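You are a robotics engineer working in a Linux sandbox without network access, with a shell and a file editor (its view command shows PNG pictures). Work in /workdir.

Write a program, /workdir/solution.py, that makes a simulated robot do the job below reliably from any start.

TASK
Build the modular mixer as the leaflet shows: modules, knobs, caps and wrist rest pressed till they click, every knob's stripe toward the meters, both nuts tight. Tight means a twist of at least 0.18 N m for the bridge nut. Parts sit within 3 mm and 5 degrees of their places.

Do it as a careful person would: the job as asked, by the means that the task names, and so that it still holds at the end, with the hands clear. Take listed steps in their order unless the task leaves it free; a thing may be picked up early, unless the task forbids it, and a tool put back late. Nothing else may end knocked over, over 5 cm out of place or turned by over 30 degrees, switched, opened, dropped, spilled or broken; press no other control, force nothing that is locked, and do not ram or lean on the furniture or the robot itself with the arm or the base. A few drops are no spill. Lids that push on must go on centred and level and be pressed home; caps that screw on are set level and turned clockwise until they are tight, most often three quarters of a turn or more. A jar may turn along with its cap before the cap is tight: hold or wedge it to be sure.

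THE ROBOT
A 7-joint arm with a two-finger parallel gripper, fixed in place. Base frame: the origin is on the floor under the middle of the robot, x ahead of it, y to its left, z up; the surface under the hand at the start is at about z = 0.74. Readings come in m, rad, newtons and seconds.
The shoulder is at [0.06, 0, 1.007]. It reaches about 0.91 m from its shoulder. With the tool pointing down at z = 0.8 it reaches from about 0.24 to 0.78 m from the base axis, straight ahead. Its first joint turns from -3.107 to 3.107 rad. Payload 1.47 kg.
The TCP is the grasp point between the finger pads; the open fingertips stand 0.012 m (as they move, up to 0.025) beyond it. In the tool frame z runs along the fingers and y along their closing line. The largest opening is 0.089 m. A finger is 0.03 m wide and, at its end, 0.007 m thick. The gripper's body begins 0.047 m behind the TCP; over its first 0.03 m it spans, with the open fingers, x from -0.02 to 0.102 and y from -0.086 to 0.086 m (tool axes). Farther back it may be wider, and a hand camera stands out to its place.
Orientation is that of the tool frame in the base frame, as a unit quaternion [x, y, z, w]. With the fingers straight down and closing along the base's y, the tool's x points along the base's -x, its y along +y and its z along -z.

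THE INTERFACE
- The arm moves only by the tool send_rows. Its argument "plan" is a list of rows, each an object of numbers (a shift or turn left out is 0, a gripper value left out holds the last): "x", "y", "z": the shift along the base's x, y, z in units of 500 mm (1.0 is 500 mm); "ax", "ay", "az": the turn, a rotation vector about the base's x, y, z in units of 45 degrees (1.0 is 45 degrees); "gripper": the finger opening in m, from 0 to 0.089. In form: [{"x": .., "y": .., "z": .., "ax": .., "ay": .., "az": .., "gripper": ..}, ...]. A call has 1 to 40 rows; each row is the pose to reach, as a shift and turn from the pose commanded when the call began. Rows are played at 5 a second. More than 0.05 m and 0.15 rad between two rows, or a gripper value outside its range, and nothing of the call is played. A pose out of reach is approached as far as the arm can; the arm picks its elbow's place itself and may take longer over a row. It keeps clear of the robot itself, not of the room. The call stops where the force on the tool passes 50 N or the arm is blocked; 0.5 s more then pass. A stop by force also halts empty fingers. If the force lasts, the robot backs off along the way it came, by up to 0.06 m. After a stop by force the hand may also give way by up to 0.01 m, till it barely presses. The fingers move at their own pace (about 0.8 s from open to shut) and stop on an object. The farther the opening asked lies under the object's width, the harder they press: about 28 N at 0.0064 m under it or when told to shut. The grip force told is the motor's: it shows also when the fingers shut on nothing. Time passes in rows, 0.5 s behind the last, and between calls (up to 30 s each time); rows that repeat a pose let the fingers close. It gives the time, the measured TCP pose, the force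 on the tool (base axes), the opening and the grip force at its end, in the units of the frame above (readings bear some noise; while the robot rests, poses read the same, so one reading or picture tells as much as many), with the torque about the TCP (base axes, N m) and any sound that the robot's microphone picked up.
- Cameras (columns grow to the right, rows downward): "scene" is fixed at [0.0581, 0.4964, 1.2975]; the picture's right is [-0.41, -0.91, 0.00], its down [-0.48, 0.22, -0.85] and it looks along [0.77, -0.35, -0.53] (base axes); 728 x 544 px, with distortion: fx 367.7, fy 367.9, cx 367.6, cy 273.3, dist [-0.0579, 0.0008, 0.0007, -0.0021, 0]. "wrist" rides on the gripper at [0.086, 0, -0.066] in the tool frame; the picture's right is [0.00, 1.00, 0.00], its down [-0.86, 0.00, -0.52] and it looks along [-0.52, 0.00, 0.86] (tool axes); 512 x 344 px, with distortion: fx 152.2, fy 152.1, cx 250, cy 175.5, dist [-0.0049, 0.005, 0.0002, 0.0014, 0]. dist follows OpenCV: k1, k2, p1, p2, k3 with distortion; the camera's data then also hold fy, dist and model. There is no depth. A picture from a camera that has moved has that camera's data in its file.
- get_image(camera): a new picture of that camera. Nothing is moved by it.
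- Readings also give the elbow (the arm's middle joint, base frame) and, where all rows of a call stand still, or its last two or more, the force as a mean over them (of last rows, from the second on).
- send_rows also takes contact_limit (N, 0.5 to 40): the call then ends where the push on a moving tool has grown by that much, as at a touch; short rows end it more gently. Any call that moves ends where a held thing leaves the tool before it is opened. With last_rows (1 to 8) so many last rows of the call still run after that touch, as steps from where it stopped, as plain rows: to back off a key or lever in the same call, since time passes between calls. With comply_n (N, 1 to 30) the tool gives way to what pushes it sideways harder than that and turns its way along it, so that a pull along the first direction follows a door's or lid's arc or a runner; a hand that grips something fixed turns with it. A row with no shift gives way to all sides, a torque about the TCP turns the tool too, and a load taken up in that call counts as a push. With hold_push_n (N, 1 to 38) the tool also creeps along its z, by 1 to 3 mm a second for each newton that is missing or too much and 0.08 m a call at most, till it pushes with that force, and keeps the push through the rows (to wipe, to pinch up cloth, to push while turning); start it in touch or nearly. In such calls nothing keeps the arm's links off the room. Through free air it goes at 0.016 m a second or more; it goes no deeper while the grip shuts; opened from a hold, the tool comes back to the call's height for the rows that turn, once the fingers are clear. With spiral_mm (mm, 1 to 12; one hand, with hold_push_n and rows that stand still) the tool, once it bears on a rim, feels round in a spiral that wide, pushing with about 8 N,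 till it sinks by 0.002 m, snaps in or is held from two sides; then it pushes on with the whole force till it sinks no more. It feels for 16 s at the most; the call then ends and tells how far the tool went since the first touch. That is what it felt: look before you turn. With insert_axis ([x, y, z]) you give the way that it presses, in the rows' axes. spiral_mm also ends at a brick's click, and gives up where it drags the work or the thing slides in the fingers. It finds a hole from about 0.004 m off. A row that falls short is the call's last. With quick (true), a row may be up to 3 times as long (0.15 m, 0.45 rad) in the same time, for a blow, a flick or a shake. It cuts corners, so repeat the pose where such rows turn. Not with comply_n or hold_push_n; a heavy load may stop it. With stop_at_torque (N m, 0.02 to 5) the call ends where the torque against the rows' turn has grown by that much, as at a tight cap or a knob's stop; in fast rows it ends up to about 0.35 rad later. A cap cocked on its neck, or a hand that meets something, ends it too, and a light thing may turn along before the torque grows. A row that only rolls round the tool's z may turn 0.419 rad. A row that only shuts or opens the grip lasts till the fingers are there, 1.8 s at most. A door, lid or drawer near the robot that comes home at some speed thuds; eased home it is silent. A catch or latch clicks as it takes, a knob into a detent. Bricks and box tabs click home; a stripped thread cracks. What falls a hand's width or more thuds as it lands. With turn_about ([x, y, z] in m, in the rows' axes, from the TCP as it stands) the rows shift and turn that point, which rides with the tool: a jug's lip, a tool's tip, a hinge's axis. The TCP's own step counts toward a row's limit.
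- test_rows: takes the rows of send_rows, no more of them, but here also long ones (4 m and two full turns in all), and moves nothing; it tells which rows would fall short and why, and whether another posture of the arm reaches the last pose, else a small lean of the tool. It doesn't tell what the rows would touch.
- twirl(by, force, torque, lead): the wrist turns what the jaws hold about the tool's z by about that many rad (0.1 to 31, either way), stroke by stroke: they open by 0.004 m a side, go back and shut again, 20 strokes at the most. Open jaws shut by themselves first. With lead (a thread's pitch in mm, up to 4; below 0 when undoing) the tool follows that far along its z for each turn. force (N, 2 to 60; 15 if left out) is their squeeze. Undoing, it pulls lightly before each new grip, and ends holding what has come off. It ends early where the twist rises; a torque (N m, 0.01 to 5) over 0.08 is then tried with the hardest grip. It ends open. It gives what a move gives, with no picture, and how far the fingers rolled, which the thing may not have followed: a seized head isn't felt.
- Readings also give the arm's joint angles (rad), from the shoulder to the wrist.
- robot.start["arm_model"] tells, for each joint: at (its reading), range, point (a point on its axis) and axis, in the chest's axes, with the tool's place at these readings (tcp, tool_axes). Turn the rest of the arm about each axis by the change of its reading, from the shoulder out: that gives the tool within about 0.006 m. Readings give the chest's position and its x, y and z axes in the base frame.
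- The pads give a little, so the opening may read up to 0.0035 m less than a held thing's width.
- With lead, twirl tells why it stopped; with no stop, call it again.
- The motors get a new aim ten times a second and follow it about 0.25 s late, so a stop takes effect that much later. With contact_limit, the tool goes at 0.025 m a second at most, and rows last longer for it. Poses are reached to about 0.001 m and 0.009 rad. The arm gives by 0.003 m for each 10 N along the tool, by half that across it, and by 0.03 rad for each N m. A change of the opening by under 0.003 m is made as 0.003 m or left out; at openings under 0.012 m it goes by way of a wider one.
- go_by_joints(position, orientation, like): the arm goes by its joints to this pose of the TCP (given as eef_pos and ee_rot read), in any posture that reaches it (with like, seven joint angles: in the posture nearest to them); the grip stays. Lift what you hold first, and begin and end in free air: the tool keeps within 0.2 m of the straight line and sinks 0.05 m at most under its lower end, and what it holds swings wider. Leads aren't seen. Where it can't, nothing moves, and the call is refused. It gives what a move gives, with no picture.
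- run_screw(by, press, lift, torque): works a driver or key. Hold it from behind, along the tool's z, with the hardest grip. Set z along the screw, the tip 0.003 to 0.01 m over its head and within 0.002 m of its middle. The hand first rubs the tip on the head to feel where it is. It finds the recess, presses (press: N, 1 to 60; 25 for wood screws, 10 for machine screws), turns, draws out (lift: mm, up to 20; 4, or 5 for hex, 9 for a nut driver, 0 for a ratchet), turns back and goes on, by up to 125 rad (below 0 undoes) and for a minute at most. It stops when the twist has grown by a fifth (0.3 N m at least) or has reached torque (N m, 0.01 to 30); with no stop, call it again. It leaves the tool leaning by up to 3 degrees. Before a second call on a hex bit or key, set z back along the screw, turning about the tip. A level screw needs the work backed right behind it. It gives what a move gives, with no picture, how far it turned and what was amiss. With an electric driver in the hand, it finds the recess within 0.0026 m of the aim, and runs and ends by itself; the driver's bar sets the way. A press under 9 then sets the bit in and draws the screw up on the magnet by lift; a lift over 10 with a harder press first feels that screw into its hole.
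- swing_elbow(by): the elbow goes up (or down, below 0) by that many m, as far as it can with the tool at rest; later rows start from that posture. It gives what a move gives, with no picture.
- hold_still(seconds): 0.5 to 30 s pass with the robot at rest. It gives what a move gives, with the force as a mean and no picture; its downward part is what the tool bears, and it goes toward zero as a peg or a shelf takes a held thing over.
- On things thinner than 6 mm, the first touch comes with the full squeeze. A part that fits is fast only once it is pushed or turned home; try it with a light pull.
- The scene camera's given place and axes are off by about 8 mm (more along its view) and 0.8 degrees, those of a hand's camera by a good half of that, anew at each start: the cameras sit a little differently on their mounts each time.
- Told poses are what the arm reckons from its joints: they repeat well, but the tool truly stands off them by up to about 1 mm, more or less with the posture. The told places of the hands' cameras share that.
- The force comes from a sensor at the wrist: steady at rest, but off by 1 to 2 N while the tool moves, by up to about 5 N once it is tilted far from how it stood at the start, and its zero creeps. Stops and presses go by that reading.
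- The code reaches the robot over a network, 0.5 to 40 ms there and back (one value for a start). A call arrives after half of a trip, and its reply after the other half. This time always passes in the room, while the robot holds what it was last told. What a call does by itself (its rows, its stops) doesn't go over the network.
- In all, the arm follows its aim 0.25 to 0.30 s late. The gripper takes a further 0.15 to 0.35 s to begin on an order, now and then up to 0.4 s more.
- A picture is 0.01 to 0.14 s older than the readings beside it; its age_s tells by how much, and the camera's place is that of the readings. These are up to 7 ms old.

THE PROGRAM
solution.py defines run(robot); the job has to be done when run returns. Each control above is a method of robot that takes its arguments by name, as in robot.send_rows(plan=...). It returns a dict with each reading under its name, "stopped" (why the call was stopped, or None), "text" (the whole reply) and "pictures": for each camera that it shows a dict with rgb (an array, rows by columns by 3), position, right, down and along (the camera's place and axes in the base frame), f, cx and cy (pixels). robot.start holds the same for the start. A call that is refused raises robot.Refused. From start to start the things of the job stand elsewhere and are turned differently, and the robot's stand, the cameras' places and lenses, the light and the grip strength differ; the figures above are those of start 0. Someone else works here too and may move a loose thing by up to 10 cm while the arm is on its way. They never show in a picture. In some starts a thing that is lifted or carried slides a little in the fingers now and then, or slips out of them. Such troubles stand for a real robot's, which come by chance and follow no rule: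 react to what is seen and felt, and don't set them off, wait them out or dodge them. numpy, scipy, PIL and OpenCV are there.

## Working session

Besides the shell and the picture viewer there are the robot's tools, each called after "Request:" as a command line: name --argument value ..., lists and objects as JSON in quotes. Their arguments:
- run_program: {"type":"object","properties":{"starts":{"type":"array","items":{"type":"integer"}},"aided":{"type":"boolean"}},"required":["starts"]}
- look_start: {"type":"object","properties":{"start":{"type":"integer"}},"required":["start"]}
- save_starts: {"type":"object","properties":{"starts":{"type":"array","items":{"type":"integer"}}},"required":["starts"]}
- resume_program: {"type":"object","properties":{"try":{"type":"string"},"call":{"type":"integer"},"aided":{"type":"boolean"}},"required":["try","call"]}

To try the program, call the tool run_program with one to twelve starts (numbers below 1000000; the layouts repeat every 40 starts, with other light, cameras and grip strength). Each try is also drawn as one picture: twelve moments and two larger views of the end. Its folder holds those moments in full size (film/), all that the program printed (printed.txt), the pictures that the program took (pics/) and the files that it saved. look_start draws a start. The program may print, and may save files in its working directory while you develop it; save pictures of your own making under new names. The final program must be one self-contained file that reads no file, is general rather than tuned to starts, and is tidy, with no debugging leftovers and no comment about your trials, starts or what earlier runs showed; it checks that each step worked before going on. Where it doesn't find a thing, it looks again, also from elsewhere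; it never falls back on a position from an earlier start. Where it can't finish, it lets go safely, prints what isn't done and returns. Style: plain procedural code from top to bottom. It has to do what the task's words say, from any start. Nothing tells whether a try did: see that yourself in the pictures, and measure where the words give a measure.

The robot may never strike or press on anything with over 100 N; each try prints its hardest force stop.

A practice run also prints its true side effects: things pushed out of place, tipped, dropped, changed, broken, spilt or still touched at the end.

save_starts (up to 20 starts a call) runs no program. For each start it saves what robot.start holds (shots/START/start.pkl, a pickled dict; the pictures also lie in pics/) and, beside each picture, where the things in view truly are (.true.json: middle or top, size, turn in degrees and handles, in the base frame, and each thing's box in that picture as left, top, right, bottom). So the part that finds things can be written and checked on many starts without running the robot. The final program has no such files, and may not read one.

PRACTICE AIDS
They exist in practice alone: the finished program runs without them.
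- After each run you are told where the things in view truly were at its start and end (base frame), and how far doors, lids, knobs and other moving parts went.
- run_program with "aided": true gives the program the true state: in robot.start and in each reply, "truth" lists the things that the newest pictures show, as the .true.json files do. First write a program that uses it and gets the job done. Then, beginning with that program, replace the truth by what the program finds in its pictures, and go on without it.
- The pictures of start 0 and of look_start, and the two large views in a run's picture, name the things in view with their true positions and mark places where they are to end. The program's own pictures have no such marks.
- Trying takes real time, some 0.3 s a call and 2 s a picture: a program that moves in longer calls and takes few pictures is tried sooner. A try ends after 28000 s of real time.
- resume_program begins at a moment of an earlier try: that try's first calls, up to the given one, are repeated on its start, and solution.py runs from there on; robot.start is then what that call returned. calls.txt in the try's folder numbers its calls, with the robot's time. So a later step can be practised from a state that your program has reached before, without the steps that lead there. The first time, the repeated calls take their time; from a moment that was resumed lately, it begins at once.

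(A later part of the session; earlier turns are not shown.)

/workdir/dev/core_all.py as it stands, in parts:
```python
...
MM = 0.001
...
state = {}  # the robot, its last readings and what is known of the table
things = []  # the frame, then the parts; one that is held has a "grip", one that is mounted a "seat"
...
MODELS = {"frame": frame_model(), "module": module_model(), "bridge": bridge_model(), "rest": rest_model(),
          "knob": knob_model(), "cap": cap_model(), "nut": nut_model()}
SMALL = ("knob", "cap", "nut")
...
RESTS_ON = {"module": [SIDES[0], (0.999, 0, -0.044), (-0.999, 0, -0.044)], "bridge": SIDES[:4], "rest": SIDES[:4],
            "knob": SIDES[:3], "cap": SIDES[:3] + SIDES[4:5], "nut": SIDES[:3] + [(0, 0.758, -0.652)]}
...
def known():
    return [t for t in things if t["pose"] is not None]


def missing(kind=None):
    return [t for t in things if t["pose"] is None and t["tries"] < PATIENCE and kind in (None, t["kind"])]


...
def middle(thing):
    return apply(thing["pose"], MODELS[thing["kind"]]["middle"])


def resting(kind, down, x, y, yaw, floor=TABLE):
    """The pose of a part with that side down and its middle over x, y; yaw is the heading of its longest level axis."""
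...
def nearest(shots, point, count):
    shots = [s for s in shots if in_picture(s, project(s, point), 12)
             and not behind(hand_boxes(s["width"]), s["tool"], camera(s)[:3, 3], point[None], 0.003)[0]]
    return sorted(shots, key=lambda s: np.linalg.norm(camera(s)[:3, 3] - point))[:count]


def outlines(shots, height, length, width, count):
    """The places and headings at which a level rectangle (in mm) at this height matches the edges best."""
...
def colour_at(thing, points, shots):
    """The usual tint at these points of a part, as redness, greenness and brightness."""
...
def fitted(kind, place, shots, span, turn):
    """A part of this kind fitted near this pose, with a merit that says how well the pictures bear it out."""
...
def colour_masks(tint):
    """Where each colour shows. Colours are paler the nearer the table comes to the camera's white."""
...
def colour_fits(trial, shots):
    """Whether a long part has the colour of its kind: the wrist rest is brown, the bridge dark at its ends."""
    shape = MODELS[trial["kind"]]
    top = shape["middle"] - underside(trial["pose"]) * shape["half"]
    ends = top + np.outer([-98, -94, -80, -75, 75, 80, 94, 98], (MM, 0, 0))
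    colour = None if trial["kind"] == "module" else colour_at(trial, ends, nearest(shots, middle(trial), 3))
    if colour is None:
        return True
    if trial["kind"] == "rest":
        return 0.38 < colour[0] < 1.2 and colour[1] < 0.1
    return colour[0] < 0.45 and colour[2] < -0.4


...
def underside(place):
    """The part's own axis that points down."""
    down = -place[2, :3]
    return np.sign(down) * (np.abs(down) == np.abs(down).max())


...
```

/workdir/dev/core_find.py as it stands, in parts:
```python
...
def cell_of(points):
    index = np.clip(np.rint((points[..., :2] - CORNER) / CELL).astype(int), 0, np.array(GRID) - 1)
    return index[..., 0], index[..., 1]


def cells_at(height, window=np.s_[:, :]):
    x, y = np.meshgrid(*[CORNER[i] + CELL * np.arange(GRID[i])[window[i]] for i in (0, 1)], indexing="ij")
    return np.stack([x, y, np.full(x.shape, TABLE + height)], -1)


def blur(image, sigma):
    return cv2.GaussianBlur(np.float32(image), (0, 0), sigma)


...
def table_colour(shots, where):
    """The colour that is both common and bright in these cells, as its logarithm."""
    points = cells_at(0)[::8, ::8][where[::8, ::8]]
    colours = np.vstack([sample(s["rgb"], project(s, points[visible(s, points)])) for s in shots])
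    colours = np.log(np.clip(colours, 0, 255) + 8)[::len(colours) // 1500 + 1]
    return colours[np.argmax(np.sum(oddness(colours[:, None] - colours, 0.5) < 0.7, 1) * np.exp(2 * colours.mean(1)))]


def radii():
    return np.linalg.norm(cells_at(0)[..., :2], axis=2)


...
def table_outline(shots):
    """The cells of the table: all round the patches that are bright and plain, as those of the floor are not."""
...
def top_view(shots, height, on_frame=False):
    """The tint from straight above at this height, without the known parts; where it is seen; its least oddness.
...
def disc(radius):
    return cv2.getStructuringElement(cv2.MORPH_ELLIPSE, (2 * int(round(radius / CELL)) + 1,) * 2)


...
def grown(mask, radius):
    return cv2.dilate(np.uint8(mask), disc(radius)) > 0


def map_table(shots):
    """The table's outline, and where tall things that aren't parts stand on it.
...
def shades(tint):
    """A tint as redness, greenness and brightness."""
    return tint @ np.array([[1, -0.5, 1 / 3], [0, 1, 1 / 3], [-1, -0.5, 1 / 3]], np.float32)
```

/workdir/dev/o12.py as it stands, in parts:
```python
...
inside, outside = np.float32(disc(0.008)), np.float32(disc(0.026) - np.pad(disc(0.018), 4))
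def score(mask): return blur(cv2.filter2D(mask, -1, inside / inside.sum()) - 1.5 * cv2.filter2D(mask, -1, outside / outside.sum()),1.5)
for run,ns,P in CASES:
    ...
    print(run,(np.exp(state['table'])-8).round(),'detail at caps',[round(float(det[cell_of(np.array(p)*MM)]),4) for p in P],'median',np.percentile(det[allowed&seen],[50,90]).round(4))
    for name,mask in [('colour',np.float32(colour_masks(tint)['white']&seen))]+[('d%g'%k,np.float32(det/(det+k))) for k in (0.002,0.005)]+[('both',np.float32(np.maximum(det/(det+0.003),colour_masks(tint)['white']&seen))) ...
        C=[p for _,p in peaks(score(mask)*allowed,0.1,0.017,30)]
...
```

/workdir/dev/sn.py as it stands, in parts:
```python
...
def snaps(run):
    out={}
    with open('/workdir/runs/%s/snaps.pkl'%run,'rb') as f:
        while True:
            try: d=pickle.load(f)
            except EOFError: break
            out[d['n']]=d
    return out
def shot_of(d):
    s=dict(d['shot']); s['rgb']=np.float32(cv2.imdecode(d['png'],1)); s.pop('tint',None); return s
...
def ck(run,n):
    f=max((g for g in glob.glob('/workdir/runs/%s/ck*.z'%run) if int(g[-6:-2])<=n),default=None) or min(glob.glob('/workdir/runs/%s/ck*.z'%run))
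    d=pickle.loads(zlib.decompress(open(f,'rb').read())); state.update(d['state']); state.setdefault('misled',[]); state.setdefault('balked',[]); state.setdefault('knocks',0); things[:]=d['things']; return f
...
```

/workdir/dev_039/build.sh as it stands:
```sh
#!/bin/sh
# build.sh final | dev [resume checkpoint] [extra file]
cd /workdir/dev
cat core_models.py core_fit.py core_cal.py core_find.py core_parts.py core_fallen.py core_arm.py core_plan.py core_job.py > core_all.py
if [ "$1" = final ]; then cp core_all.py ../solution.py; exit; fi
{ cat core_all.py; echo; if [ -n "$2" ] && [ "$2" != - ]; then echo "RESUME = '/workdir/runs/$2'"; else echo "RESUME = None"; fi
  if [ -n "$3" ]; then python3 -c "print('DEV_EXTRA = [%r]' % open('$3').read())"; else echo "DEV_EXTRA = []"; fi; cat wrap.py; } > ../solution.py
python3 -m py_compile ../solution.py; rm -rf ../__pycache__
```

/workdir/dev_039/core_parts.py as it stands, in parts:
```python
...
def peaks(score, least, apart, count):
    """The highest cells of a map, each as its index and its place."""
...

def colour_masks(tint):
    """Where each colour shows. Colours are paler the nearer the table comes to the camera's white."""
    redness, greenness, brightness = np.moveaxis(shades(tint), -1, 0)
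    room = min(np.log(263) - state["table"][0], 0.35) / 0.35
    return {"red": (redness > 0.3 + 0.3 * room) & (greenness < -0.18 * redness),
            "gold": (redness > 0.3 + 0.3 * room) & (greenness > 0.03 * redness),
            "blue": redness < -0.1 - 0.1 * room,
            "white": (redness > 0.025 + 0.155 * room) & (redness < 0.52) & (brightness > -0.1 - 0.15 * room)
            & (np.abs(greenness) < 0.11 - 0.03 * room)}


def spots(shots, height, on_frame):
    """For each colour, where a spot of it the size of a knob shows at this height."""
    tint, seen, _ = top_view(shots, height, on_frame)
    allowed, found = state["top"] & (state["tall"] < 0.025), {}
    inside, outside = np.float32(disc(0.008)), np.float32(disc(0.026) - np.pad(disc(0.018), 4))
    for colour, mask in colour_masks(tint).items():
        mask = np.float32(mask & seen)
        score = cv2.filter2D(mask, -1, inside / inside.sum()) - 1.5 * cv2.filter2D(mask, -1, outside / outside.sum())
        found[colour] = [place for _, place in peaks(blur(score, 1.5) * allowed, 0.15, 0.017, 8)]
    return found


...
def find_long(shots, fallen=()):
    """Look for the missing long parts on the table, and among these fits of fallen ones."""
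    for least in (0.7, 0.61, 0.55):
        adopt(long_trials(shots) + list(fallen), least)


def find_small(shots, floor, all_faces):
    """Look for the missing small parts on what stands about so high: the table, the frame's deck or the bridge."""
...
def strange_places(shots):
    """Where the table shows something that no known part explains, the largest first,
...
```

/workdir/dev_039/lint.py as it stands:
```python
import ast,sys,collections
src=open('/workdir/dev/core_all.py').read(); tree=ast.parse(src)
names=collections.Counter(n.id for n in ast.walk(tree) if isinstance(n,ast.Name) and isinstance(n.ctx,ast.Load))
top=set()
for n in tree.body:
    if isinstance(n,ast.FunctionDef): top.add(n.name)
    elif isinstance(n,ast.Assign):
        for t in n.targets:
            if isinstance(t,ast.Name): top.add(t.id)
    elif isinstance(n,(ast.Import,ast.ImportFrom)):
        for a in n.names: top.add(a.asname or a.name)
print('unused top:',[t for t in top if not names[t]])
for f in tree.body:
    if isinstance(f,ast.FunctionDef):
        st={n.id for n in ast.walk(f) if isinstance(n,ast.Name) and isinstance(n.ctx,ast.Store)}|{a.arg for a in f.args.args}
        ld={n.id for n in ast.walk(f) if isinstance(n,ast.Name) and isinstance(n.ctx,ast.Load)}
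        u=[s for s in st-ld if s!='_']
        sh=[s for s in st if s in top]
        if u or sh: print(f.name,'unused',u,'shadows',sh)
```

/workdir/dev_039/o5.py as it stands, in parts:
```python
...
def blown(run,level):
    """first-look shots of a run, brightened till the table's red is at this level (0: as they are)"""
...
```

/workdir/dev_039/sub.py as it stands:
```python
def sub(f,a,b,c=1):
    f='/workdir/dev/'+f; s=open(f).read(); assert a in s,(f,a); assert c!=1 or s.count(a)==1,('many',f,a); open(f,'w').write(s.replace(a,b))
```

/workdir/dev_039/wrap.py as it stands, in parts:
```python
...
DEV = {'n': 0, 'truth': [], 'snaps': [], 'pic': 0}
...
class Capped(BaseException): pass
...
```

```bash
cd /workdir; export OMP_NUM_THREADS=1; python3 - <<'EOF'
s=open('dev/o12.py').read()
a=s.index("    for name,mask in"); b=s.index("        C=[")
s=s[:a]+'''    white=np.float32(colour_masks(tint)['white']&seen)
    big=np.float32(disc(0.034)-np.pad(disc(0.024),5))
    def sc(m,w=1.5): return blur(cv2.filter2D(m,-1,inside/inside.sum())-w*cv2.filter2D(m,-1,big/big.sum()),2.5)
    d=np.float32(np.minimum(det/0.02,1))
    for name,score_ in (('lin',score(d)),('big',sc(d)),('big1',sc(d,1.0)),('mix',np.maximum(sc(d,1.2),score(white))),('sum',sc(d,1.2)+0.5*score(white))):
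'''+s[b:].replace('score(mask)','score_*seen')
open('dev/o12.py','w').write(s)
EOF
python3 dev/o12.py
```

```text
045_start1075 [255. 255. 255.] detail at caps [0.0274, 0.0307, 0.0276, 0.0009] median [0.0017 0.0201]
     lin 30 [(4, 11), (0, 18), (8, 5), (51, 27)]
     big 30 [(5, 0), (2, 11), (11, 3), (56, 1)]
     big1 30 [(5, 0), (0, 15), (9, 3), (55, 1)]
     mix 30 [(5, 0), (2, 17), (9, 3), (55, 1)]
     sum 30 [(5, 0), (2, 8), (9, 2), (55, 1)]
038_start323 [246. 255. 255.] detail at caps [0.0223, 0.0105, 0.0134, 0.0219] median [0.0012 0.0116]
     lin 30 [(4, 27), (10, 15), (9, 10), (2, 13)]
     big 30 [(4, 6), (6, 11), (5, 8), (1, 3)]
     big1 30 [(4, 6), (6, 10), (6, 8), (1, 3)]
     mix 30 [(4, 3), (2, 1), (2, 0), (2, 2)]
     sum 30 [(1, 1), (2, 3), (1, 2), (2, 0)]
045_start1001 [255. 255. 255.] detail at caps [0.0129, 0.0133, 0.0059] median [0.0012 0.0246]
     lin 30 [(8, 6), (11, 14), (11, 8)]
     big 30 [(6, 6), (7, 4), (11, 9)]
     big1 30 [(6, 5), (7, 3), (11, 14)]
     mix 30 [(6, 7), (3, 4), (11, 18)]
     sum 30 [(6, 3), (3, 0), (10, 9)]
045_start1004 [245. 255. 255.] detail at caps [0.0289, 0.0167] median [0.0029 0.0152]
     lin 30 [(53, 11), (8, 11)]
     big 30 [(4, 7), (6, 3)]
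     big1 30 [(4, 7), (6, 3)]
     mix 30 [(2, 1), (6, 6)]
     sum 30 [(4, 1), (7, 3)]
045_start1006 [239. 255. 255.] detail at caps [0.0065, 0.0173, 0.009, 0.0174] median [0.0041 0.0214]
     lin 30 [(13, 18), (9, 7), (13, 4), (9, 1)]
     big 30 [(9, 10), (8, 2), (11, 1), (9, 0)]
     big1 30 [(11, 11), (8, 2), (11, 1), (9, 0)]
     mix 30 [(1, 0), (8, 4), (11, 3), (9, 1)]
     sum 30 [(5, 0), (8, 3), (11, 2), (9, 1)]
045_start1019 [252. 255. 255.] detail at caps [0.032, 0.026] median [0.0025 0.0099]
     lin 30 [(8, 15), (1, 11)]
     big 30 [(2, 3), (2, 0)]
     big1 30 [(2, 2), (2, 1)]
     mix 30 [(6, 1), (6, 4)]
     sum 30 [(4, 0), (2, 1)]
```

```bash
cd /workdir/dev; export OMP_NUM_THREADS=1; python3 - <<'EOF'
exec(open('/workdir/dev/sub.py').read())
sub('core_parts.py','''def colour_masks(tint):
    """Where each colour shows. Colours are paler the nearer the table comes to the camera's white."""
    redness, greenness, brightness = np.moveaxis(shades(tint), -1, 0)
    room = min(np.log(263) - state["table"][0], 0.35) / 0.35
''','''def colour_masks(tint, room):
    """Where each colour shows. Colours are the paler the less room there is between the table and full white."""
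    redness, greenness, brightness = np.moveaxis(shades(tint), -1, 0)
''')
sub('core_parts.py','''def spots(shots, height, on_frame):
    """For each colour, where a spot of it the size of a knob shows at this height."""
    tint, seen, _ = top_view(shots, height, on_frame)
    allowed, found = state["top"] & (state["tall"] < 0.025), {}
    inside, outside = np.float32(disc(0.008)), np.float32(disc(0.026) - np.pad(disc(0.018), 4))
    for colour, mask in colour_masks(tint).items():
        mask = np.float32(mask & seen)
        score = cv2.filter2D(mask, -1, inside / inside.sum()) - 1.5 * cv2.filter2D(mask, -1, outside / outside.sum())
        found[colour] = [place for _, place in peaks(blur(score, 1.5) * allowed, 0.15, 0.017, 8)]
    return found
''','''def spot_score(shown, apart):
    """How much more of something shows within a knob's width than in a ring so far from its middle."""
    inside, outside = (np.float32(d) / d.sum() for d in (disc(0.008), disc(apart + 0.008) - np.pad(disc(apart), 4)))
    return blur(cv2.filter2D(np.float32(shown), -1, inside) - 1.5 * cv2.filter2D(np.float32(shown), -1, outside), 1.5)


def spots(shots, height, on_frame):
    """For each colour, where a spot of it the size of a knob shows at this height.
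    Where the table itself looks white, a white thing shows by its fine lines and shadows."""
    tint, seen, _ = top_view(shots, height, on_frame)
    allowed, room = state["top"] & (state["tall"] < 0.025), np.clip((np.log(263) - state["table"][0]) / 0.35, 0, 1)
    scores = {colour: spot_score(mask & seen, 0.018) for colour, mask in colour_masks(tint, room).items()}
    detail = np.abs(tint.mean(2) - blur(tint.mean(2), 1.5)) * ~grown(~seen, 0.006)
    scores["white"] += max(2 - 5 * room, 0) * blur(spot_score(np.minimum(blur(detail, 2) / 0.02, 1), 0.026), 2) * seen
    return {colour: [p for _, p in peaks(score * allowed, 0.15, 0.017, 8)] for colour, score in scores.items()}
''')
EOF
sh build.sh dev; cd ..; cat > dev/o13.py <<'EOF'
exec(open('/workdir/dev/o5.py').read())
for run in sys.argv[1:]:
    S=snaps(run); f=ck(run,0); t0=time.time(); ns=sorted(S); k=[i for i,n in enumerate(ns) if S[n]['things'][0]['pose'] is not None][0]
    shots=[shot_of(S[n]) for n in ns[:k]]
    truth={(u['name'],round(u['centre'][0],2),round(u['centre'][1],2)):u for n in ns[:k] for u in S[n]['truth']}.values()
    state['table']=table_colour(shots[:-4],table_outline(shots[:-4])&(radii()<0.75)); state['misled']=[]
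    for t in things[1:]: t['pose']=None; t.pop('last seen',None); t['tries']=0
    P=things[0]['pose']; things[0]['pose']=None; map_table(shots[:-4]); things[0]['pose']=P
    state['tall'][((radii()<0.72)|(np.linalg.norm(cells_at(0)[...,:2]-P[:2,3],axis=2)<0.22))&(state['tall']>0.07)]=0.07
    find_long(shots); map_table(shots); find_small(shots,0,False)
    out=[]
    for t in known()[1:]:
        c=[np.linalg.norm(np.array(u['centre'][:2])-middle(t)[:2]) for u in truth if t['kind'] in u['name']]
        if t['kind'] in ('module','bridge','knob') and min(c,default=1)>0.022 or t['kind'] in ('cap','rest'): out.append((t['kind'],(middle(t)[:2]*1e3).round().astype(int).tolist(),round(min(c,default=0)*1e3)))
    print(run,'%.0fs'%(time.time()-t0),out,'MISS',[t['kind'] for t in missing()],'strange',[(p[:2]*1e3).round().astype(int).tolist() for p in strange_places(shots)][:6] if missing() else '',flush=True)
EOF
python3 dev/o13.py 045_start1075 045_start1019 045_start1000 045_start1004 045_start1006
```

```text
045_start1075 32s [('cap', [465, 44], 2), ('rest', [49, 513], 0)] MISS ['cap', 'cap', 'cap'] strange [[262, 166], [500, 100], [334, 106], [172, 332], [-98, 520], [138, 636]]
045_start1019 38s [('cap', [674, -378], 2), ('cap', [491, -204], 65), ('cap', [416, 30], 293), ('cap', [460, -259], 2), ('rest', [430, 188], 0)] MISS [] strange 
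045_start1000 49s [('cap', [511, -92], 2), ('cap', [635, -343], 143), ('rest', [466, 484], 0)] MISS ['module', 'cap', 'cap'] strange [[564, 578], [566, -152], [646, 568], [560, -222], [664, 444], [702, 372]]
045_start1004 44s [('rest', [356, 326], 0)] MISS ['cap', 'cap', 'cap', 'cap'] strange [[298, -154], [436, -344], [582, 250], [562, -162], [296, -6], [300, -226]]
045_start1006 68s [] MISS ['module', 'module', 'module', 'cap', 'cap', 'cap', 'cap', 'rest'] strange [[222, 602], [622, -232], [534, 162], [318, 92], [246, -162], [324, -76]]
```

```bash
cd /workdir; export OMP_NUM_THREADS=1; cat > dev/o14.py <<'EOF'
exec(open('/workdir/dev/o5.py').read())
for run in sys.argv[1:]:
    S=snaps(run); f=ck(run,0); t0=time.time(); ns=sorted(S); k=[i for i,n in enumerate(ns) if S[n]['things'][0]['pose'] is not None][0]
    shots=[shot_of(S[n]) for n in ns[:k]]
    truth={(u['name'],round(u['centre'][0],2),round(u['centre'][1],2)):u for n in ns[:k] for u in S[n]['truth'] if 'module' in u['name']}.values()
    state['table']=table_colour(shots[:-4],table_outline(shots[:-4])&(radii()<0.75)); state['misled']=[]
    for t in things[1:]: t['pose']=None; t.pop('last seen',None); t['tries']=0
    P=things[0]['pose']; things[0]['pose']=None; map_table(shots[:-4]); things[0]['pose']=P
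    state['tall'][((radii()<0.72)|(np.linalg.norm(cells_at(0)[...,:2]-P[:2,3],axis=2)<0.22))&(state['tall']>0.07)]=0.07
    print(run,(np.exp(state['table'])-8).round())
    for x,y,yaw in outlines(shots,15,206,29,4):
        t=max((fitted('rest',resting('rest',d,x,y,yaw+e),shots,0.013,0.04) for d in RESTS_ON['rest'][:4] for e in (0,np.pi)),key=merit)
        shape=MODELS['rest']; top=shape['middle']-underside(t['pose'])*shape['half']; ends=top+np.outer([-98,-94,-80,-75,75,80,94,98],(MM,0,0))
        print('  rest',round(x,3),round(y,3),'%.2f'%t['merit'],colour_at(t,ends,nearest(shots,middle(t),3)))
    C=outlines(shots,37,189,43,10)+outlines(shots,41,158,36,12)
    print('   cands',[(round(c[0]*1e3),round(c[1]*1e3)) for c in C])
    for u in truth:
        x,y,z=u['centre']; faces=RESTS_ON['module'][:1] if z>0.765 else RESTS_ON['module'][1:3]
        t=max((fitted('module',resting('module',d,x,y,np.radians(u['yaw'])+e),shots,0.013,0.04) for d in faces for e in (0,np.pi)),key=merit)
        print('  ',u['name'][:4],x,y,z,'%.2f'%t['merit'],len(nearest(shots,middle(t),3)),state['tall'][cell_of(middle(t))])
EOF
python3 dev/o14.py 045_start1006 045_start1000
```

```text
045_start1006 [237. 255. 255.]
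  rest 0.356 0.44 0.60 [ 0.4438  0.2216 -0.1472]
  rest 0.064 0.24 0.56 [ 0.0235 -0.0125 -1.4553]
  rest 0.184 0.124 0.35 [ 0.2286 -0.0302 -1.3156]
  rest -0.036 0.24 0.53 [ 0.0237  0.0617 -1.5217]
   cands [(504, 260), (256, 8), (252, 124), (212, -44), (252, -108), (212, -28), (208, 56), (252, -64), (252, 80), (252, 64), (216, 72), (664, -312), (216, -40), (216, 12), (216, -56), (628, -316), (216, -136), (112, -228), (216, -4), (216, 32), (216, 56), (252, 168)]
   micr 0.565 0.341 0.768 0.33 3 0.0
   guit 0.472 0.183 0.761 0.32 3 0.0
   line 0.511 0.452 0.761 0.24 3 0.0
   mast 0.505 0.26 0.768 0.37 3 0.0
045_start1000 [237. 255. 255.]
  rest 0.464 0.484 0.87 [ 0.6426 -0.0324 -0.3772]
  rest 0.868 -0.184 0.57 [ 0.1429 -0.0592 -0.8233]
  rest 0.588 0.552 0.38 [ 0.0135  0.0029 -0.0913]
  rest 0.672 0.344 0.27 [ 0.9596  0.4771 -0.3181]
   cands [(660, 340), (816, -184), (852, -176), (652, 408), (644, 344), (656, 476), (828, -168), (660, 324), (468, 480), (832, -184), (860, -172), (824, -176), (648, 340), (676, 336), (800, -184), (836, -340), (460, 496), (460, 464), (832, -368), (632, 344), (840, -172), (808, -168)]
   micr 0.657 0.479 0.768 0.39 3 0.3
   guit 0.663 0.341 0.768 0.36 3 0.07
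   line 0.601 0.579 0.768 0.31 3 0.0
   mast 0.655 0.41 0.768 0.41 3 0.3
```

```bash
cd /workdir/dev; export OMP_NUM_THREADS=1; python3 - <<'EOF'
exec(open('/workdir/dev/sub.py').read())
sub('core_parts.py','''def colour_masks(tint, room):
    """Where each colour shows. Colours are the paler the less room there is between the table and full white."""
    redness, greenness, brightness = np.moveaxis(shades(tint), -1, 0)
''','''def headroom():
    """The room between the table's colour and the camera's white, from 0 to 1. With less of it, colours are paler."""
    return np.clip((np.log(263) - state["table"][0]) / 0.35, 0, 1)


def colour_masks(tint):
    (redness, greenness, brightness), room = np.moveaxis(shades(tint), -1, 0), headroom()
''')
sub('core_parts.py','''    allowed, room = state["top"] & (state["tall"] < 0.025), np.clip((np.log(263) - state["table"][0]) / 0.35, 0, 1)
    scores = {colour: spot_score(mask & seen, 0.018) for colour, mask in colour_masks(tint, room).items()}
    detail = np.abs(tint.mean(2) - blur(tint.mean(2), 1.5)) * ~grown(~seen, 0.006)
    scores["white"] += max(2 - 5 * room, 0) * blur(spot_score(np.minimum(blur(detail, 2) / 0.02, 1), 0.026), 2) * seen
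''','''    allowed = state["top"] & (state["tall"] < 0.025)
    scores = {colour: spot_score(mask & seen, 0.018) for colour, mask in colour_masks(tint).items()}
    detail = blur(np.abs(tint.mean(2) - blur(tint.mean(2), 1.5)) * ~grown(~seen, 0.006), 2)
    scores["white"] += max(2 - 5 * headroom(), 0) * blur(spot_score(np.minimum(detail / 0.02, 1), 0.026), 2) * seen
''')
sub('core_parts.py','''colour[1] < 0.1
''','''colour[1] < 0.3 - 0.2 * headroom()
''')
EOF
cat > x_cap.py <<'EOF'
real_make = make_shot
def make_shot(picture, width=None):
    if time.process_time() > 800: raise Capped()
    return real_make(picture, width)
DEV['cap'] = 800
EOF
sh build.sh dev - x_cap.py; awk 'length>120{print FILENAME": "FNR": "$0}' core_all.py; python3 lint.py; cd ..
cat > dev/o15.py <<'EOF'
exec(open('/workdir/dev/o5.py').read())
# regression of the maps on ordinary starts
for run in sys.argv[1:]:
    shots,ref=blown(run,0)
    for t in things:
        if t['kind'] in SMALL: t['pose']=None
    map_table(shots); near=radii()<0.9
    a,b=ref['tall'],state['tall']; find_small(shots,0,False); find_small(shots,0,True)
    print(run,'tall lower %d higher %d cells; top diff %d'%(np.sum((b<a-0.05)&near),np.sum((b>a+0.05)&near),np.sum(ref['top']!=state['top'])),'missing',len(missing()),flush=True)
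EOF
python3 dev/o15.py 038_start316 038_start317 038_start318 038_start320 038_start324 038_start327 034_start282 036_start295 036_start290 034_start271 034_start274 037_start305
```

```text
core_all.py: 1011:         misled = sum(kind == trial["kind"] and np.linalg.norm(middle(trial) - at) < 0.015 for kind, at in state["misled"])
core_all.py: 1078:     lists += [some for colour, some in spots(shots, 0.013, False).items() if any(t["colour"] == colour for t in missing())]
unused top: ['run']
038_start316 tall lower 45 higher 26 cells; top diff 0 missing 0
038_start317 tall lower 3 higher 15 cells; top diff 0 missing 0
038_start318 tall lower 40 higher 2794 cells; top diff 0 missing 0
038_start320 tall lower 0 higher 55 cells; top diff 0 missing 0
038_start324 tall lower 1 higher 44 cells; top diff 0 missing 0
038_start327 tall lower 1 higher 79 cells; top diff 0 missing 0
034_start282 tall lower 50 higher 2890 cells; top diff 121062 missing 2
036_start295 tall lower 2 higher 24 cells; top diff 0 missing 0
036_start290 tall lower 19 higher 691 cells; top diff 0 missing 0
034_start271 tall lower 324 higher 50 cells; top diff 0 missing 0
034_start274 tall lower 145 higher 33 cells; top diff 0 missing 0
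037_start305 tall lower 0 higher 2 cells; top diff 0 missing 0
```

```bash
cd /workdir; ls dev/core_*.py; wc -l dev/core_*.py; awk 'length>120 {print FILENAME": "FNR": "$0}' dev/core_*.py; cat dev/build.sh
```

```text
dev/core_all.py
dev/core_arm.py
dev/core_cal.py
dev/core_fallen.py
dev/core_find.py
dev/core_fit.py
dev/core_job.py
dev/core_models.py
dev/core_parts.py
dev/core_plan.py
  2079 dev/core_all.py
   131 dev/core_arm.py
    17 dev/core_cal.py
   113 dev/core_fallen.py
   188 dev/core_find.py
   246 dev/core_fit.py
   506 dev/core_job.py
   330 dev/core_models.py
   317 dev/core_parts.py
   231 dev/core_plan.py
  4158 total
dev/core_all.py: 1011:         misled = sum(kind == trial["kind"] and np.linalg.norm(middle(trial) - at) < 0.015 for kind, at in state["misled"])
dev/core_all.py: 1078:     lists += [some for colour, some in spots(shots, 0.013, False).items() if any(t["colour"] == colour for t in missing())]
dev/core_parts.py: 230:         misled = sum(kind == trial["kind"] and np.linalg.norm(middle(trial) - at) < 0.015 for kind, at in state["misled"])
dev/core_parts.py: 297:     lists += [some for colour, some in spots(shots, 0.013, False).items() if any(t["colour"] == colour for t in missing())]
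#!/bin/sh
# build.sh final | dev [resume checkpoint] [extra file]
cd /workdir/dev
cat core_models.py core_fit.py core_cal.py core_find.py core_parts.py core_fallen.py core_arm.py core_plan.py core_job.py > core_all.py
if [ "$1" = final ]; then cp core_all.py ../solution.py; exit; fi
{ cat core_all.py; echo; if [ -n "$2" ] && [ "$2" != - ]; then echo "RESUME = '/workdir/runs/$2'"; else echo "RESUME = None"; fi
  if [ -n "$3" ]; then python3 -c "print('DEV_EXTRA = [%r]' % open('$3').read())"; else echo "DEV_EXTRA = []"; fi; cat wrap.py; } > ../solution.py
python3 -m py_compile ../solution.py; rm -rf ../__pycache__
```

```bash
cd /workdir; export OMP_NUM_THREADS=1; cat dev/o5.py; cat dev/o15.py; time python3 dev/o5.py 034_start282:0 038_start318:0
```

```text
exec(open('/workdir/dev/sn.py').read())
import copy
def blown(run,level):
    """first-look shots of a run, brightened till the table's red is at this level (0: as they are)"""
    S=snaps(run); f=ck(run,0); n0=int(f[-6:-2])
    ns=[n for n in sorted(S) if n<=n0]; k=[i for i,n in enumerate(ns) if S[n]['things'][0]['pose'] is not None]
    ns=ns[:k[0]] if k and k[0]>8 else ns
    if run.endswith('323'): ns=[n for n in ns if n<=34]
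    g=level/(np.exp(state['table'][0])-8) if level else 1
    shots=[shot_of(S[n]) for n in ns]
    if level:
        for s in shots: s['rgb']=np.float32(np.rint(blur(np.minimum(s['rgb']*g,255),0.4)))
    ref=dict(things=copy.deepcopy(things),tall=state['tall'].copy(),top=state['top'].copy())
    state['table']=table_colour(shots[:2],np.abs(radii()-0.6)<0.2)
    state['table']=table_colour(shots[:-4],table_outline(shots[:-4])&(radii()<0.75))
    return shots,ref
def show(a): return np.ascontiguousarray(a[170:580,110:880][::-1,::-1])
def panel(shots,ref,name):
    tint,seen,least=top_view(shots,0)
    a=np.uint8(np.clip(150*np.exp(tint),0,255))[...,::-1]*seen[...,None]
    b=np.dstack([np.uint8(state['tall']/0.3*255),np.uint8(state['top']*70+60*(seen&np.isnan(least))),np.uint8(np.nan_to_num(np.clip(least,0,2))*100)])
    for m,c in ((ref['tall']>0.02,(0,255,255)),(state['tall']>0.02,(255,255,255))):
        b[m&~ndimage.binary_erosion(m)]=c
    im=np.hstack([show(a),show(b)]); cv2.putText(im,name,(5,20),0,0.6,(0,255,255),2); return im
if __name__=='__main__' and sys.argv[0].endswith('o5.py'):
    ims=[]
    for a in sys.argv[1:]:
        run,level=a.split(':'); t0=time.time(); shots,ref=blown(run,float(level))
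        for t in things:
            if t['kind'] in SMALL or run.endswith('323') and t is things[4]: t['pose']=None
        map_table(shots); ims.append(panel(shots,ref,a)); print(a,(np.exp(state['table'])-8).round(),len(shots),'%.0fs'%(time.time()-t0))
    cv2.imwrite('/workdir/v/t.png',cv2.resize(np.vstack(ims),None,fx=0.85,fy=0.85,interpolation=cv2.INTER_AREA))
exec(open('/workdir/dev/o5.py').read())
# regression of the maps on ordinary starts
for run in sys.argv[1:]:
    shots,ref=blown(run,0)
    for t in things:
        if t['kind'] in SMALL: t['pose']=None
    map_table(shots); near=radii()<0.9
    a,b=ref['tall'],state['tall']; find_small(shots,0,False); find_small(shots,0,True)
    print(run,'tall lower %d higher %d cells; top diff %d'%(np.sum((b<a-0.05)&near),np.sum((b>a+0.05)&near),np.sum(ref['top']!=state['top'])),'missing',len(missing()),flush=True)
034_start282:0 [198. 227. 246.] 14 7s
038_start318:0 [176. 212. 255.] 14 6s
real	0m13.505s
user	0m13.801s
sys	0m0.419s
```

View /workdir/v/t.png

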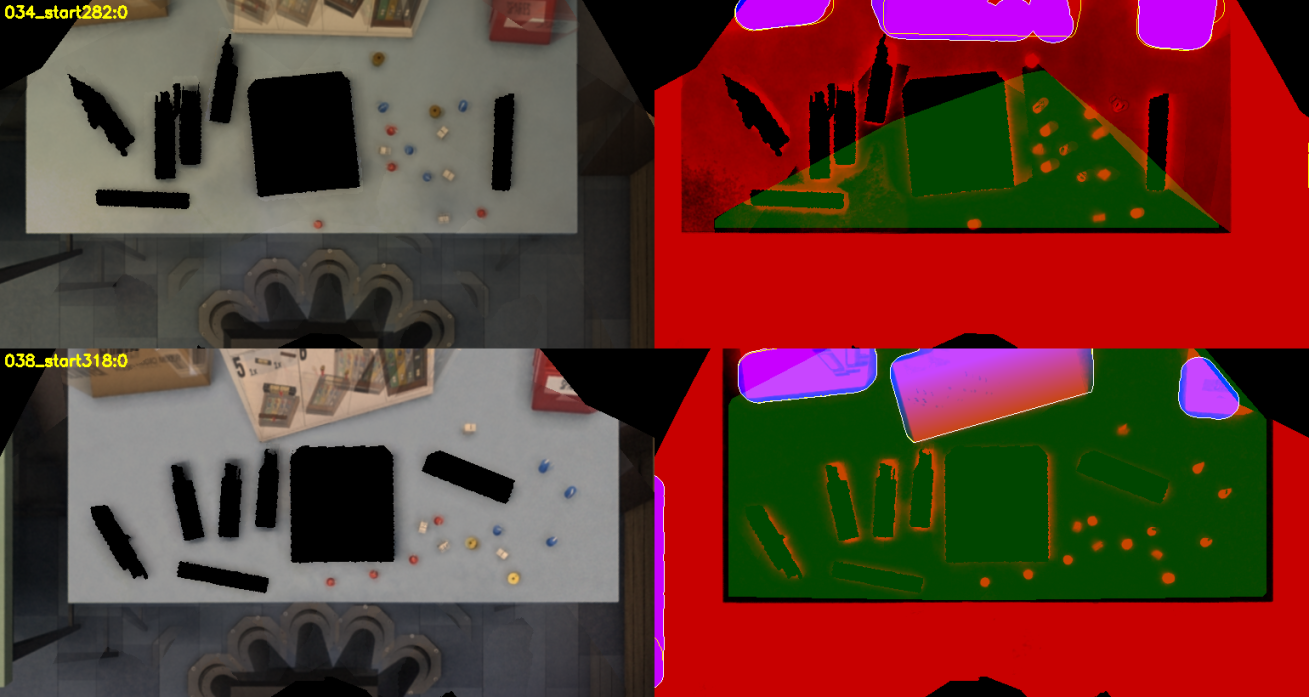

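```bash
cd /workdir/dev; sed -n 1,188p core_find.py
```

```text
# ---------------------------------------------------------------- views from above

CELL = 0.002
CORNER = np.array([-0.2, -1.0])
GRID = (650, 1000)


def cell_of(points):
    index = np.clip(np.rint((points[..., :2] - CORNER) / CELL).astype(int), 0, np.array(GRID) - 1)
    return index[..., 0], index[..., 1]


def cells_at(height, window=np.s_[:, :]):
    x, y = np.meshgrid(*[CORNER[i] + CELL * np.arange(GRID[i])[window[i]] for i in (0, 1)], indexing="ij")
    return np.stack([x, y, np.full(x.shape, TABLE + height)], -1)


def blur(image, sigma):
    return cv2.GaussianBlur(np.float32(image), (0, 0), sigma)


def oddness(tint, shade=0.3):
    """How far a tint is from the table's own; over 1 means that something else is there."""
    level = tint.mean(-1)
    return np.sqrt(np.sum((tint - level[..., None]) ** 2, -1) / 0.085 ** 2 + (level / shade) ** 2)


def clipped(light):
    """How surely the logarithm of a colour stands for more light than the camera can show, from 0 to 1."""
    return np.clip((light - np.log(250)) / 0.04, 0, 1)


def over_table(light, table, spare=0.0):
    """The tint of colours, given as logarithms. What the camera has clipped off the table's green and blue is put back
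    by the table's hue; a clipped colour gets back as much, and so much more, as far as that makes it like the table."""
    lost = np.maximum(table[..., :1] + (0, 0.18, 0.35) - table, 0) * clipped(table + 0.02)
    tint = light - table - lost
    for c in (1, 2):
        tint[..., c] += clipped(light[..., c]) * np.clip(tint[..., c - 1] - tint[..., c], 0, lost[..., c] + spare)
    return np.float32(tint)


def table_colour(shots, where):
    """The colour that is both common and bright in these cells, as its logarithm."""
    points = cells_at(0)[::8, ::8][where[::8, ::8]]
    colours = np.vstack([sample(s["rgb"], project(s, points[visible(s, points)])) for s in shots])
    colours = np.log(np.clip(colours, 0, 255) + 8)[::len(colours) // 1500 + 1]
    return colours[np.argmax(np.sum(oddness(colours[:, None] - colours, 0.5) < 0.7, 1) * np.exp(2 * colours.mean(1)))]


def radii():
    return np.linalg.norm(cells_at(0)[..., :2], axis=2)


def patches_of(shot):
    """The picture's logarithm at a quarter of its size; its smooth patches of about the table's colour, by number;
    and which of them shows at every fourth cell."""
    small = cv2.resize(np.log(blur(shot["rgb"], 0.6) + 8), None, fx=0.25, fy=0.25, interpolation=cv2.INTER_AREA)
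    patches = ndimage.label(cv2.morphologyEx(small, cv2.MORPH_GRADIENT, np.ones((3, 3))).max(2) < 0.13)[0]
    shown = small.min(2) < np.log(246)
    alike = oddness(over_table(small, state["table"], 0.5 * shown), 0.33) < 1
    patches *= (np.bincount(patches.ravel(), (alike - 0.1 * (alike | shown)).ravel()) > 2)[patches]
    cells, eye = cells_at(0, np.s_[::4, ::4]), camera(shot)[:3, 3]
    pixels = project(shot, cells)
    seen = in_picture(shot, pixels) & (eye[2] - TABLE > 0.35 * np.linalg.norm(cells - eye, axis=2))
    seen[seen] = ~behind(hand_boxes(shot["width"]), shot["tool"], eye, cells[seen], 0.003)
    pixels = np.int32((pixels + 0.5) / 4) * seen[..., None]
    return small, patches, patches[pixels[..., 1], pixels[..., 0]] * seen


def table_outline(shots):
    """The cells of the table: all round the patches that are bright and plain, as those of the floor are not."""
    bare = False
    for shot in shots:
        small, patches, cells = patches_of(shot)
        level, cores = small.mean(2) - state["table"].mean(), patches * ndimage.binary_erosion(patches, np.ones((3, 3)))
        rough = np.abs(level - cv2.blur(level, (3, 3)))
        plain = [n for n in np.unique(cores)[1:] if np.sum(cores == n) > 15
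                 and np.percentile(level[cores == n], 80) - 40 * np.percentile(rough[cores == n], 75) > -0.57]
        bare = bare | np.isin(cells, plain)
    bare = ndimage.binary_opening(bare, np.ones((2, 2)))
    tables = ndimage.label(ndimage.binary_dilation(bare, iterations=3))[0] * bare
    bare &= np.isin(tables, tables[radii()[::4, ::4] < 0.65])
    hull = cv2.convexHull(np.int32(np.argwhere(bare)[:, ::-1] * 4))
    return cv2.fillConvexPoly(np.zeros(GRID, np.uint8), hull, 1) > 0


def tint_of(shot):
    """The picture as the logarithm of its colours over the table's colour in the same light."""
    if "tint" not in shot:
        small, patches, cells = patches_of(shot)
        top = state["top"][::4, ::4]
        on, off = (np.bincount(cells[where], minlength=patches.max() + 1) for where in (top, ~top))
        smooth, field = (patches > 0) & (on >= 0.1 * off)[patches], state["table"]
        for shade in (0.5, 0.4, 0.3, 0.3, 0.3, 0.3):
            bare = ((oddness(over_table(small, field, 0.5), shade) < 1) & smooth)[..., None]
            sums = np.concatenate([small * bare, bare], 2)
            sums = blur(sums, 2.5) + 0.05 * blur(sums, 10) + 1e-4 * np.r_[state["table"], 1]
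            field = sums[..., :3] / sums[..., 3:]
        shot["tint"] = over_table(np.log(blur(shot["rgb"], 0.6) + 8), cv2.resize(field, shot["rgb"].shape[1::-1]))
    return shot["tint"]


def oddness_at(shot, pixels):
    """The oddness at these pixels; it is NaN where the table is so bright that a white thing would look the same."""
    odd = oddness(sample(tint_of(shot), pixels))
    return np.where((odd < 1.2) & (sample(shot["rgb"], pixels).min(-1) > 246), np.nan, odd)


def unexplained(shot, parts):
    """Which pixels show neither the hand nor one of these parts."""
    rows, columns = shot["rgb"].shape[:2]
    pixels = np.stack(np.meshgrid(np.arange(0.5, columns, 2), np.arange(0.5, rows, 2)), -1)
    eye = camera(shot)[:3, 3]
    far = eye + rays(shot, pixels.reshape(-1, 2))
    hidden = behind(hand_boxes(shot["width"]), shot["tool"], eye, far, 0.003)
    for thing in parts:
        hidden |= behind(MODELS[thing["kind"]]["boxes"], place_in(thing, shot), eye, far, 0.002)
    return cv2.resize(np.float32(~hidden).reshape(pixels.shape[:2]), (columns, rows))


def around(point, radius):
    low, high = cell_of(point[:2] - radius), cell_of(point[:2] + radius)
    return np.s_[low[0]:high[0] + 1, low[1]:high[1] + 1]


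def top_view(shots, height, on_frame=False):
    """The tint from straight above at this height, without the known parts; where it is seen; its least oddness.
    A view of what lies on the frame keeps the frame and its long parts in."""
    parts = [t for t in known() if not on_frame or all(t is not b for b in base())]
    total, least = np.zeros(GRID + (4,), np.float32), np.full(GRID, np.nan, np.float32)
    for shot in shots:
        eye = camera(shot)[:3, 3]
        window = around(eye, 1.9 * (eye[2] - TABLE))
        cells = cells_at(height, window)
        pixels = project(shot, cells)
        steep = (eye[2] - TABLE - height) / np.linalg.norm(cells - eye, axis=2)
        seen = in_picture(shot, pixels) & (sample(unexplained(shot, parts), pixels) > 0.9) & (steep > 0.45)
        tint = sample(tint_of(shot), pixels)
        total[window] += np.dstack([tint, np.ones(seen.shape)]) * (seen * steep ** 12)[..., None]
        least[window] = np.fmin(least[window], np.where(seen, oddness_at(shot, pixels), np.nan))
    return total[..., :3] / np.maximum(total[..., 3:], 1e-12), total[..., 3] > 0, least


def disc(radius):
    return cv2.getStructuringElement(cv2.MORPH_ELLIPSE, (2 * int(round(radius / CELL)) + 1,) * 2)


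def opened(mask, radius):
    return cv2.morphologyEx(np.uint8(mask), cv2.MORPH_OPEN, disc(radius)) > 0


def grown(mask, radius):
    return cv2.dilate(np.uint8(mask), disc(radius)) > 0


def map_table(shots):
    """The table's outline, and where tall things that aren't parts stand on it.
    The leaflet leans back from the longest straight edge that it turns to the robot."""
    state["top"] = table_outline(shots)
    tint, seen, least = top_view(shots, 0)
    coloured = (oddness(tint, np.inf) > 2) & (tint.max(2) > -0.8) & (radii() > 0.6)
    odd = (least > 1) & (state["top"] | coloured)
    odd |= seen & np.isnan(least) & grown(opened(blur(odd, 3) > 0.5, 0.025), 0.03)
    tall = opened(blur(odd, 2) > 0.5, 0.03)
    # A slim patch with the table all round it is only a part that isn't known yet.
    tall = ndimage.binary_propagation(tall & (grown(~(state["top"] & seen), 0.02) | opened(tall, 0.06)), mask=tall)
    state["tall"] = np.float32(grown(tall, 0.012)) * 0.3
    white = np.all(np.abs(shades(blur(tint, 3)) - (0.3, 0, 0)) < (0.35, 0.15, 0.9), 2)
    paper = ndimage.label(opened(tall & white & state["top"], 0.02))[0]
    if paper.any():
        leaflet = paper == np.bincount(paper[paper > 0]).argmax()
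        sheet = cells_at(0)[leaflet] * (1, 1, 0)
        ways = np.array([way for way in circle(720) if abs(wrap(heading(way) - heading(sheet.mean(0)))) < 1])
        depths = sheet[::5] @ ways.T
        back = ways[np.argmax(np.sum(depths < depths.min(0) + 0.012, 0))]
        depth = cells_at(0) @ back - np.min(sheet @ back)
        front = (depth > -0.02) & (depth < 0.15)
        blocks = ndimage.label(tall & front & grown(leaflet, 0.14))[0]
        leaning = grown(blocks == np.bincount(blocks[leaflet & front]).argmax(), 0.012) & (depth > -0.02)
        state["tall"][leaning] = np.clip(1.9 * (depth[leaning] + 0.008), 0, 0.3)


def shades(tint):
    """A tint as redness, greenness and brightness."""
    return tint @ np.array([[1, -0.5, 1 / 3], [0, 1, 1 / 3], [-1, -0.5, 1 / 3]], np.float32)
```

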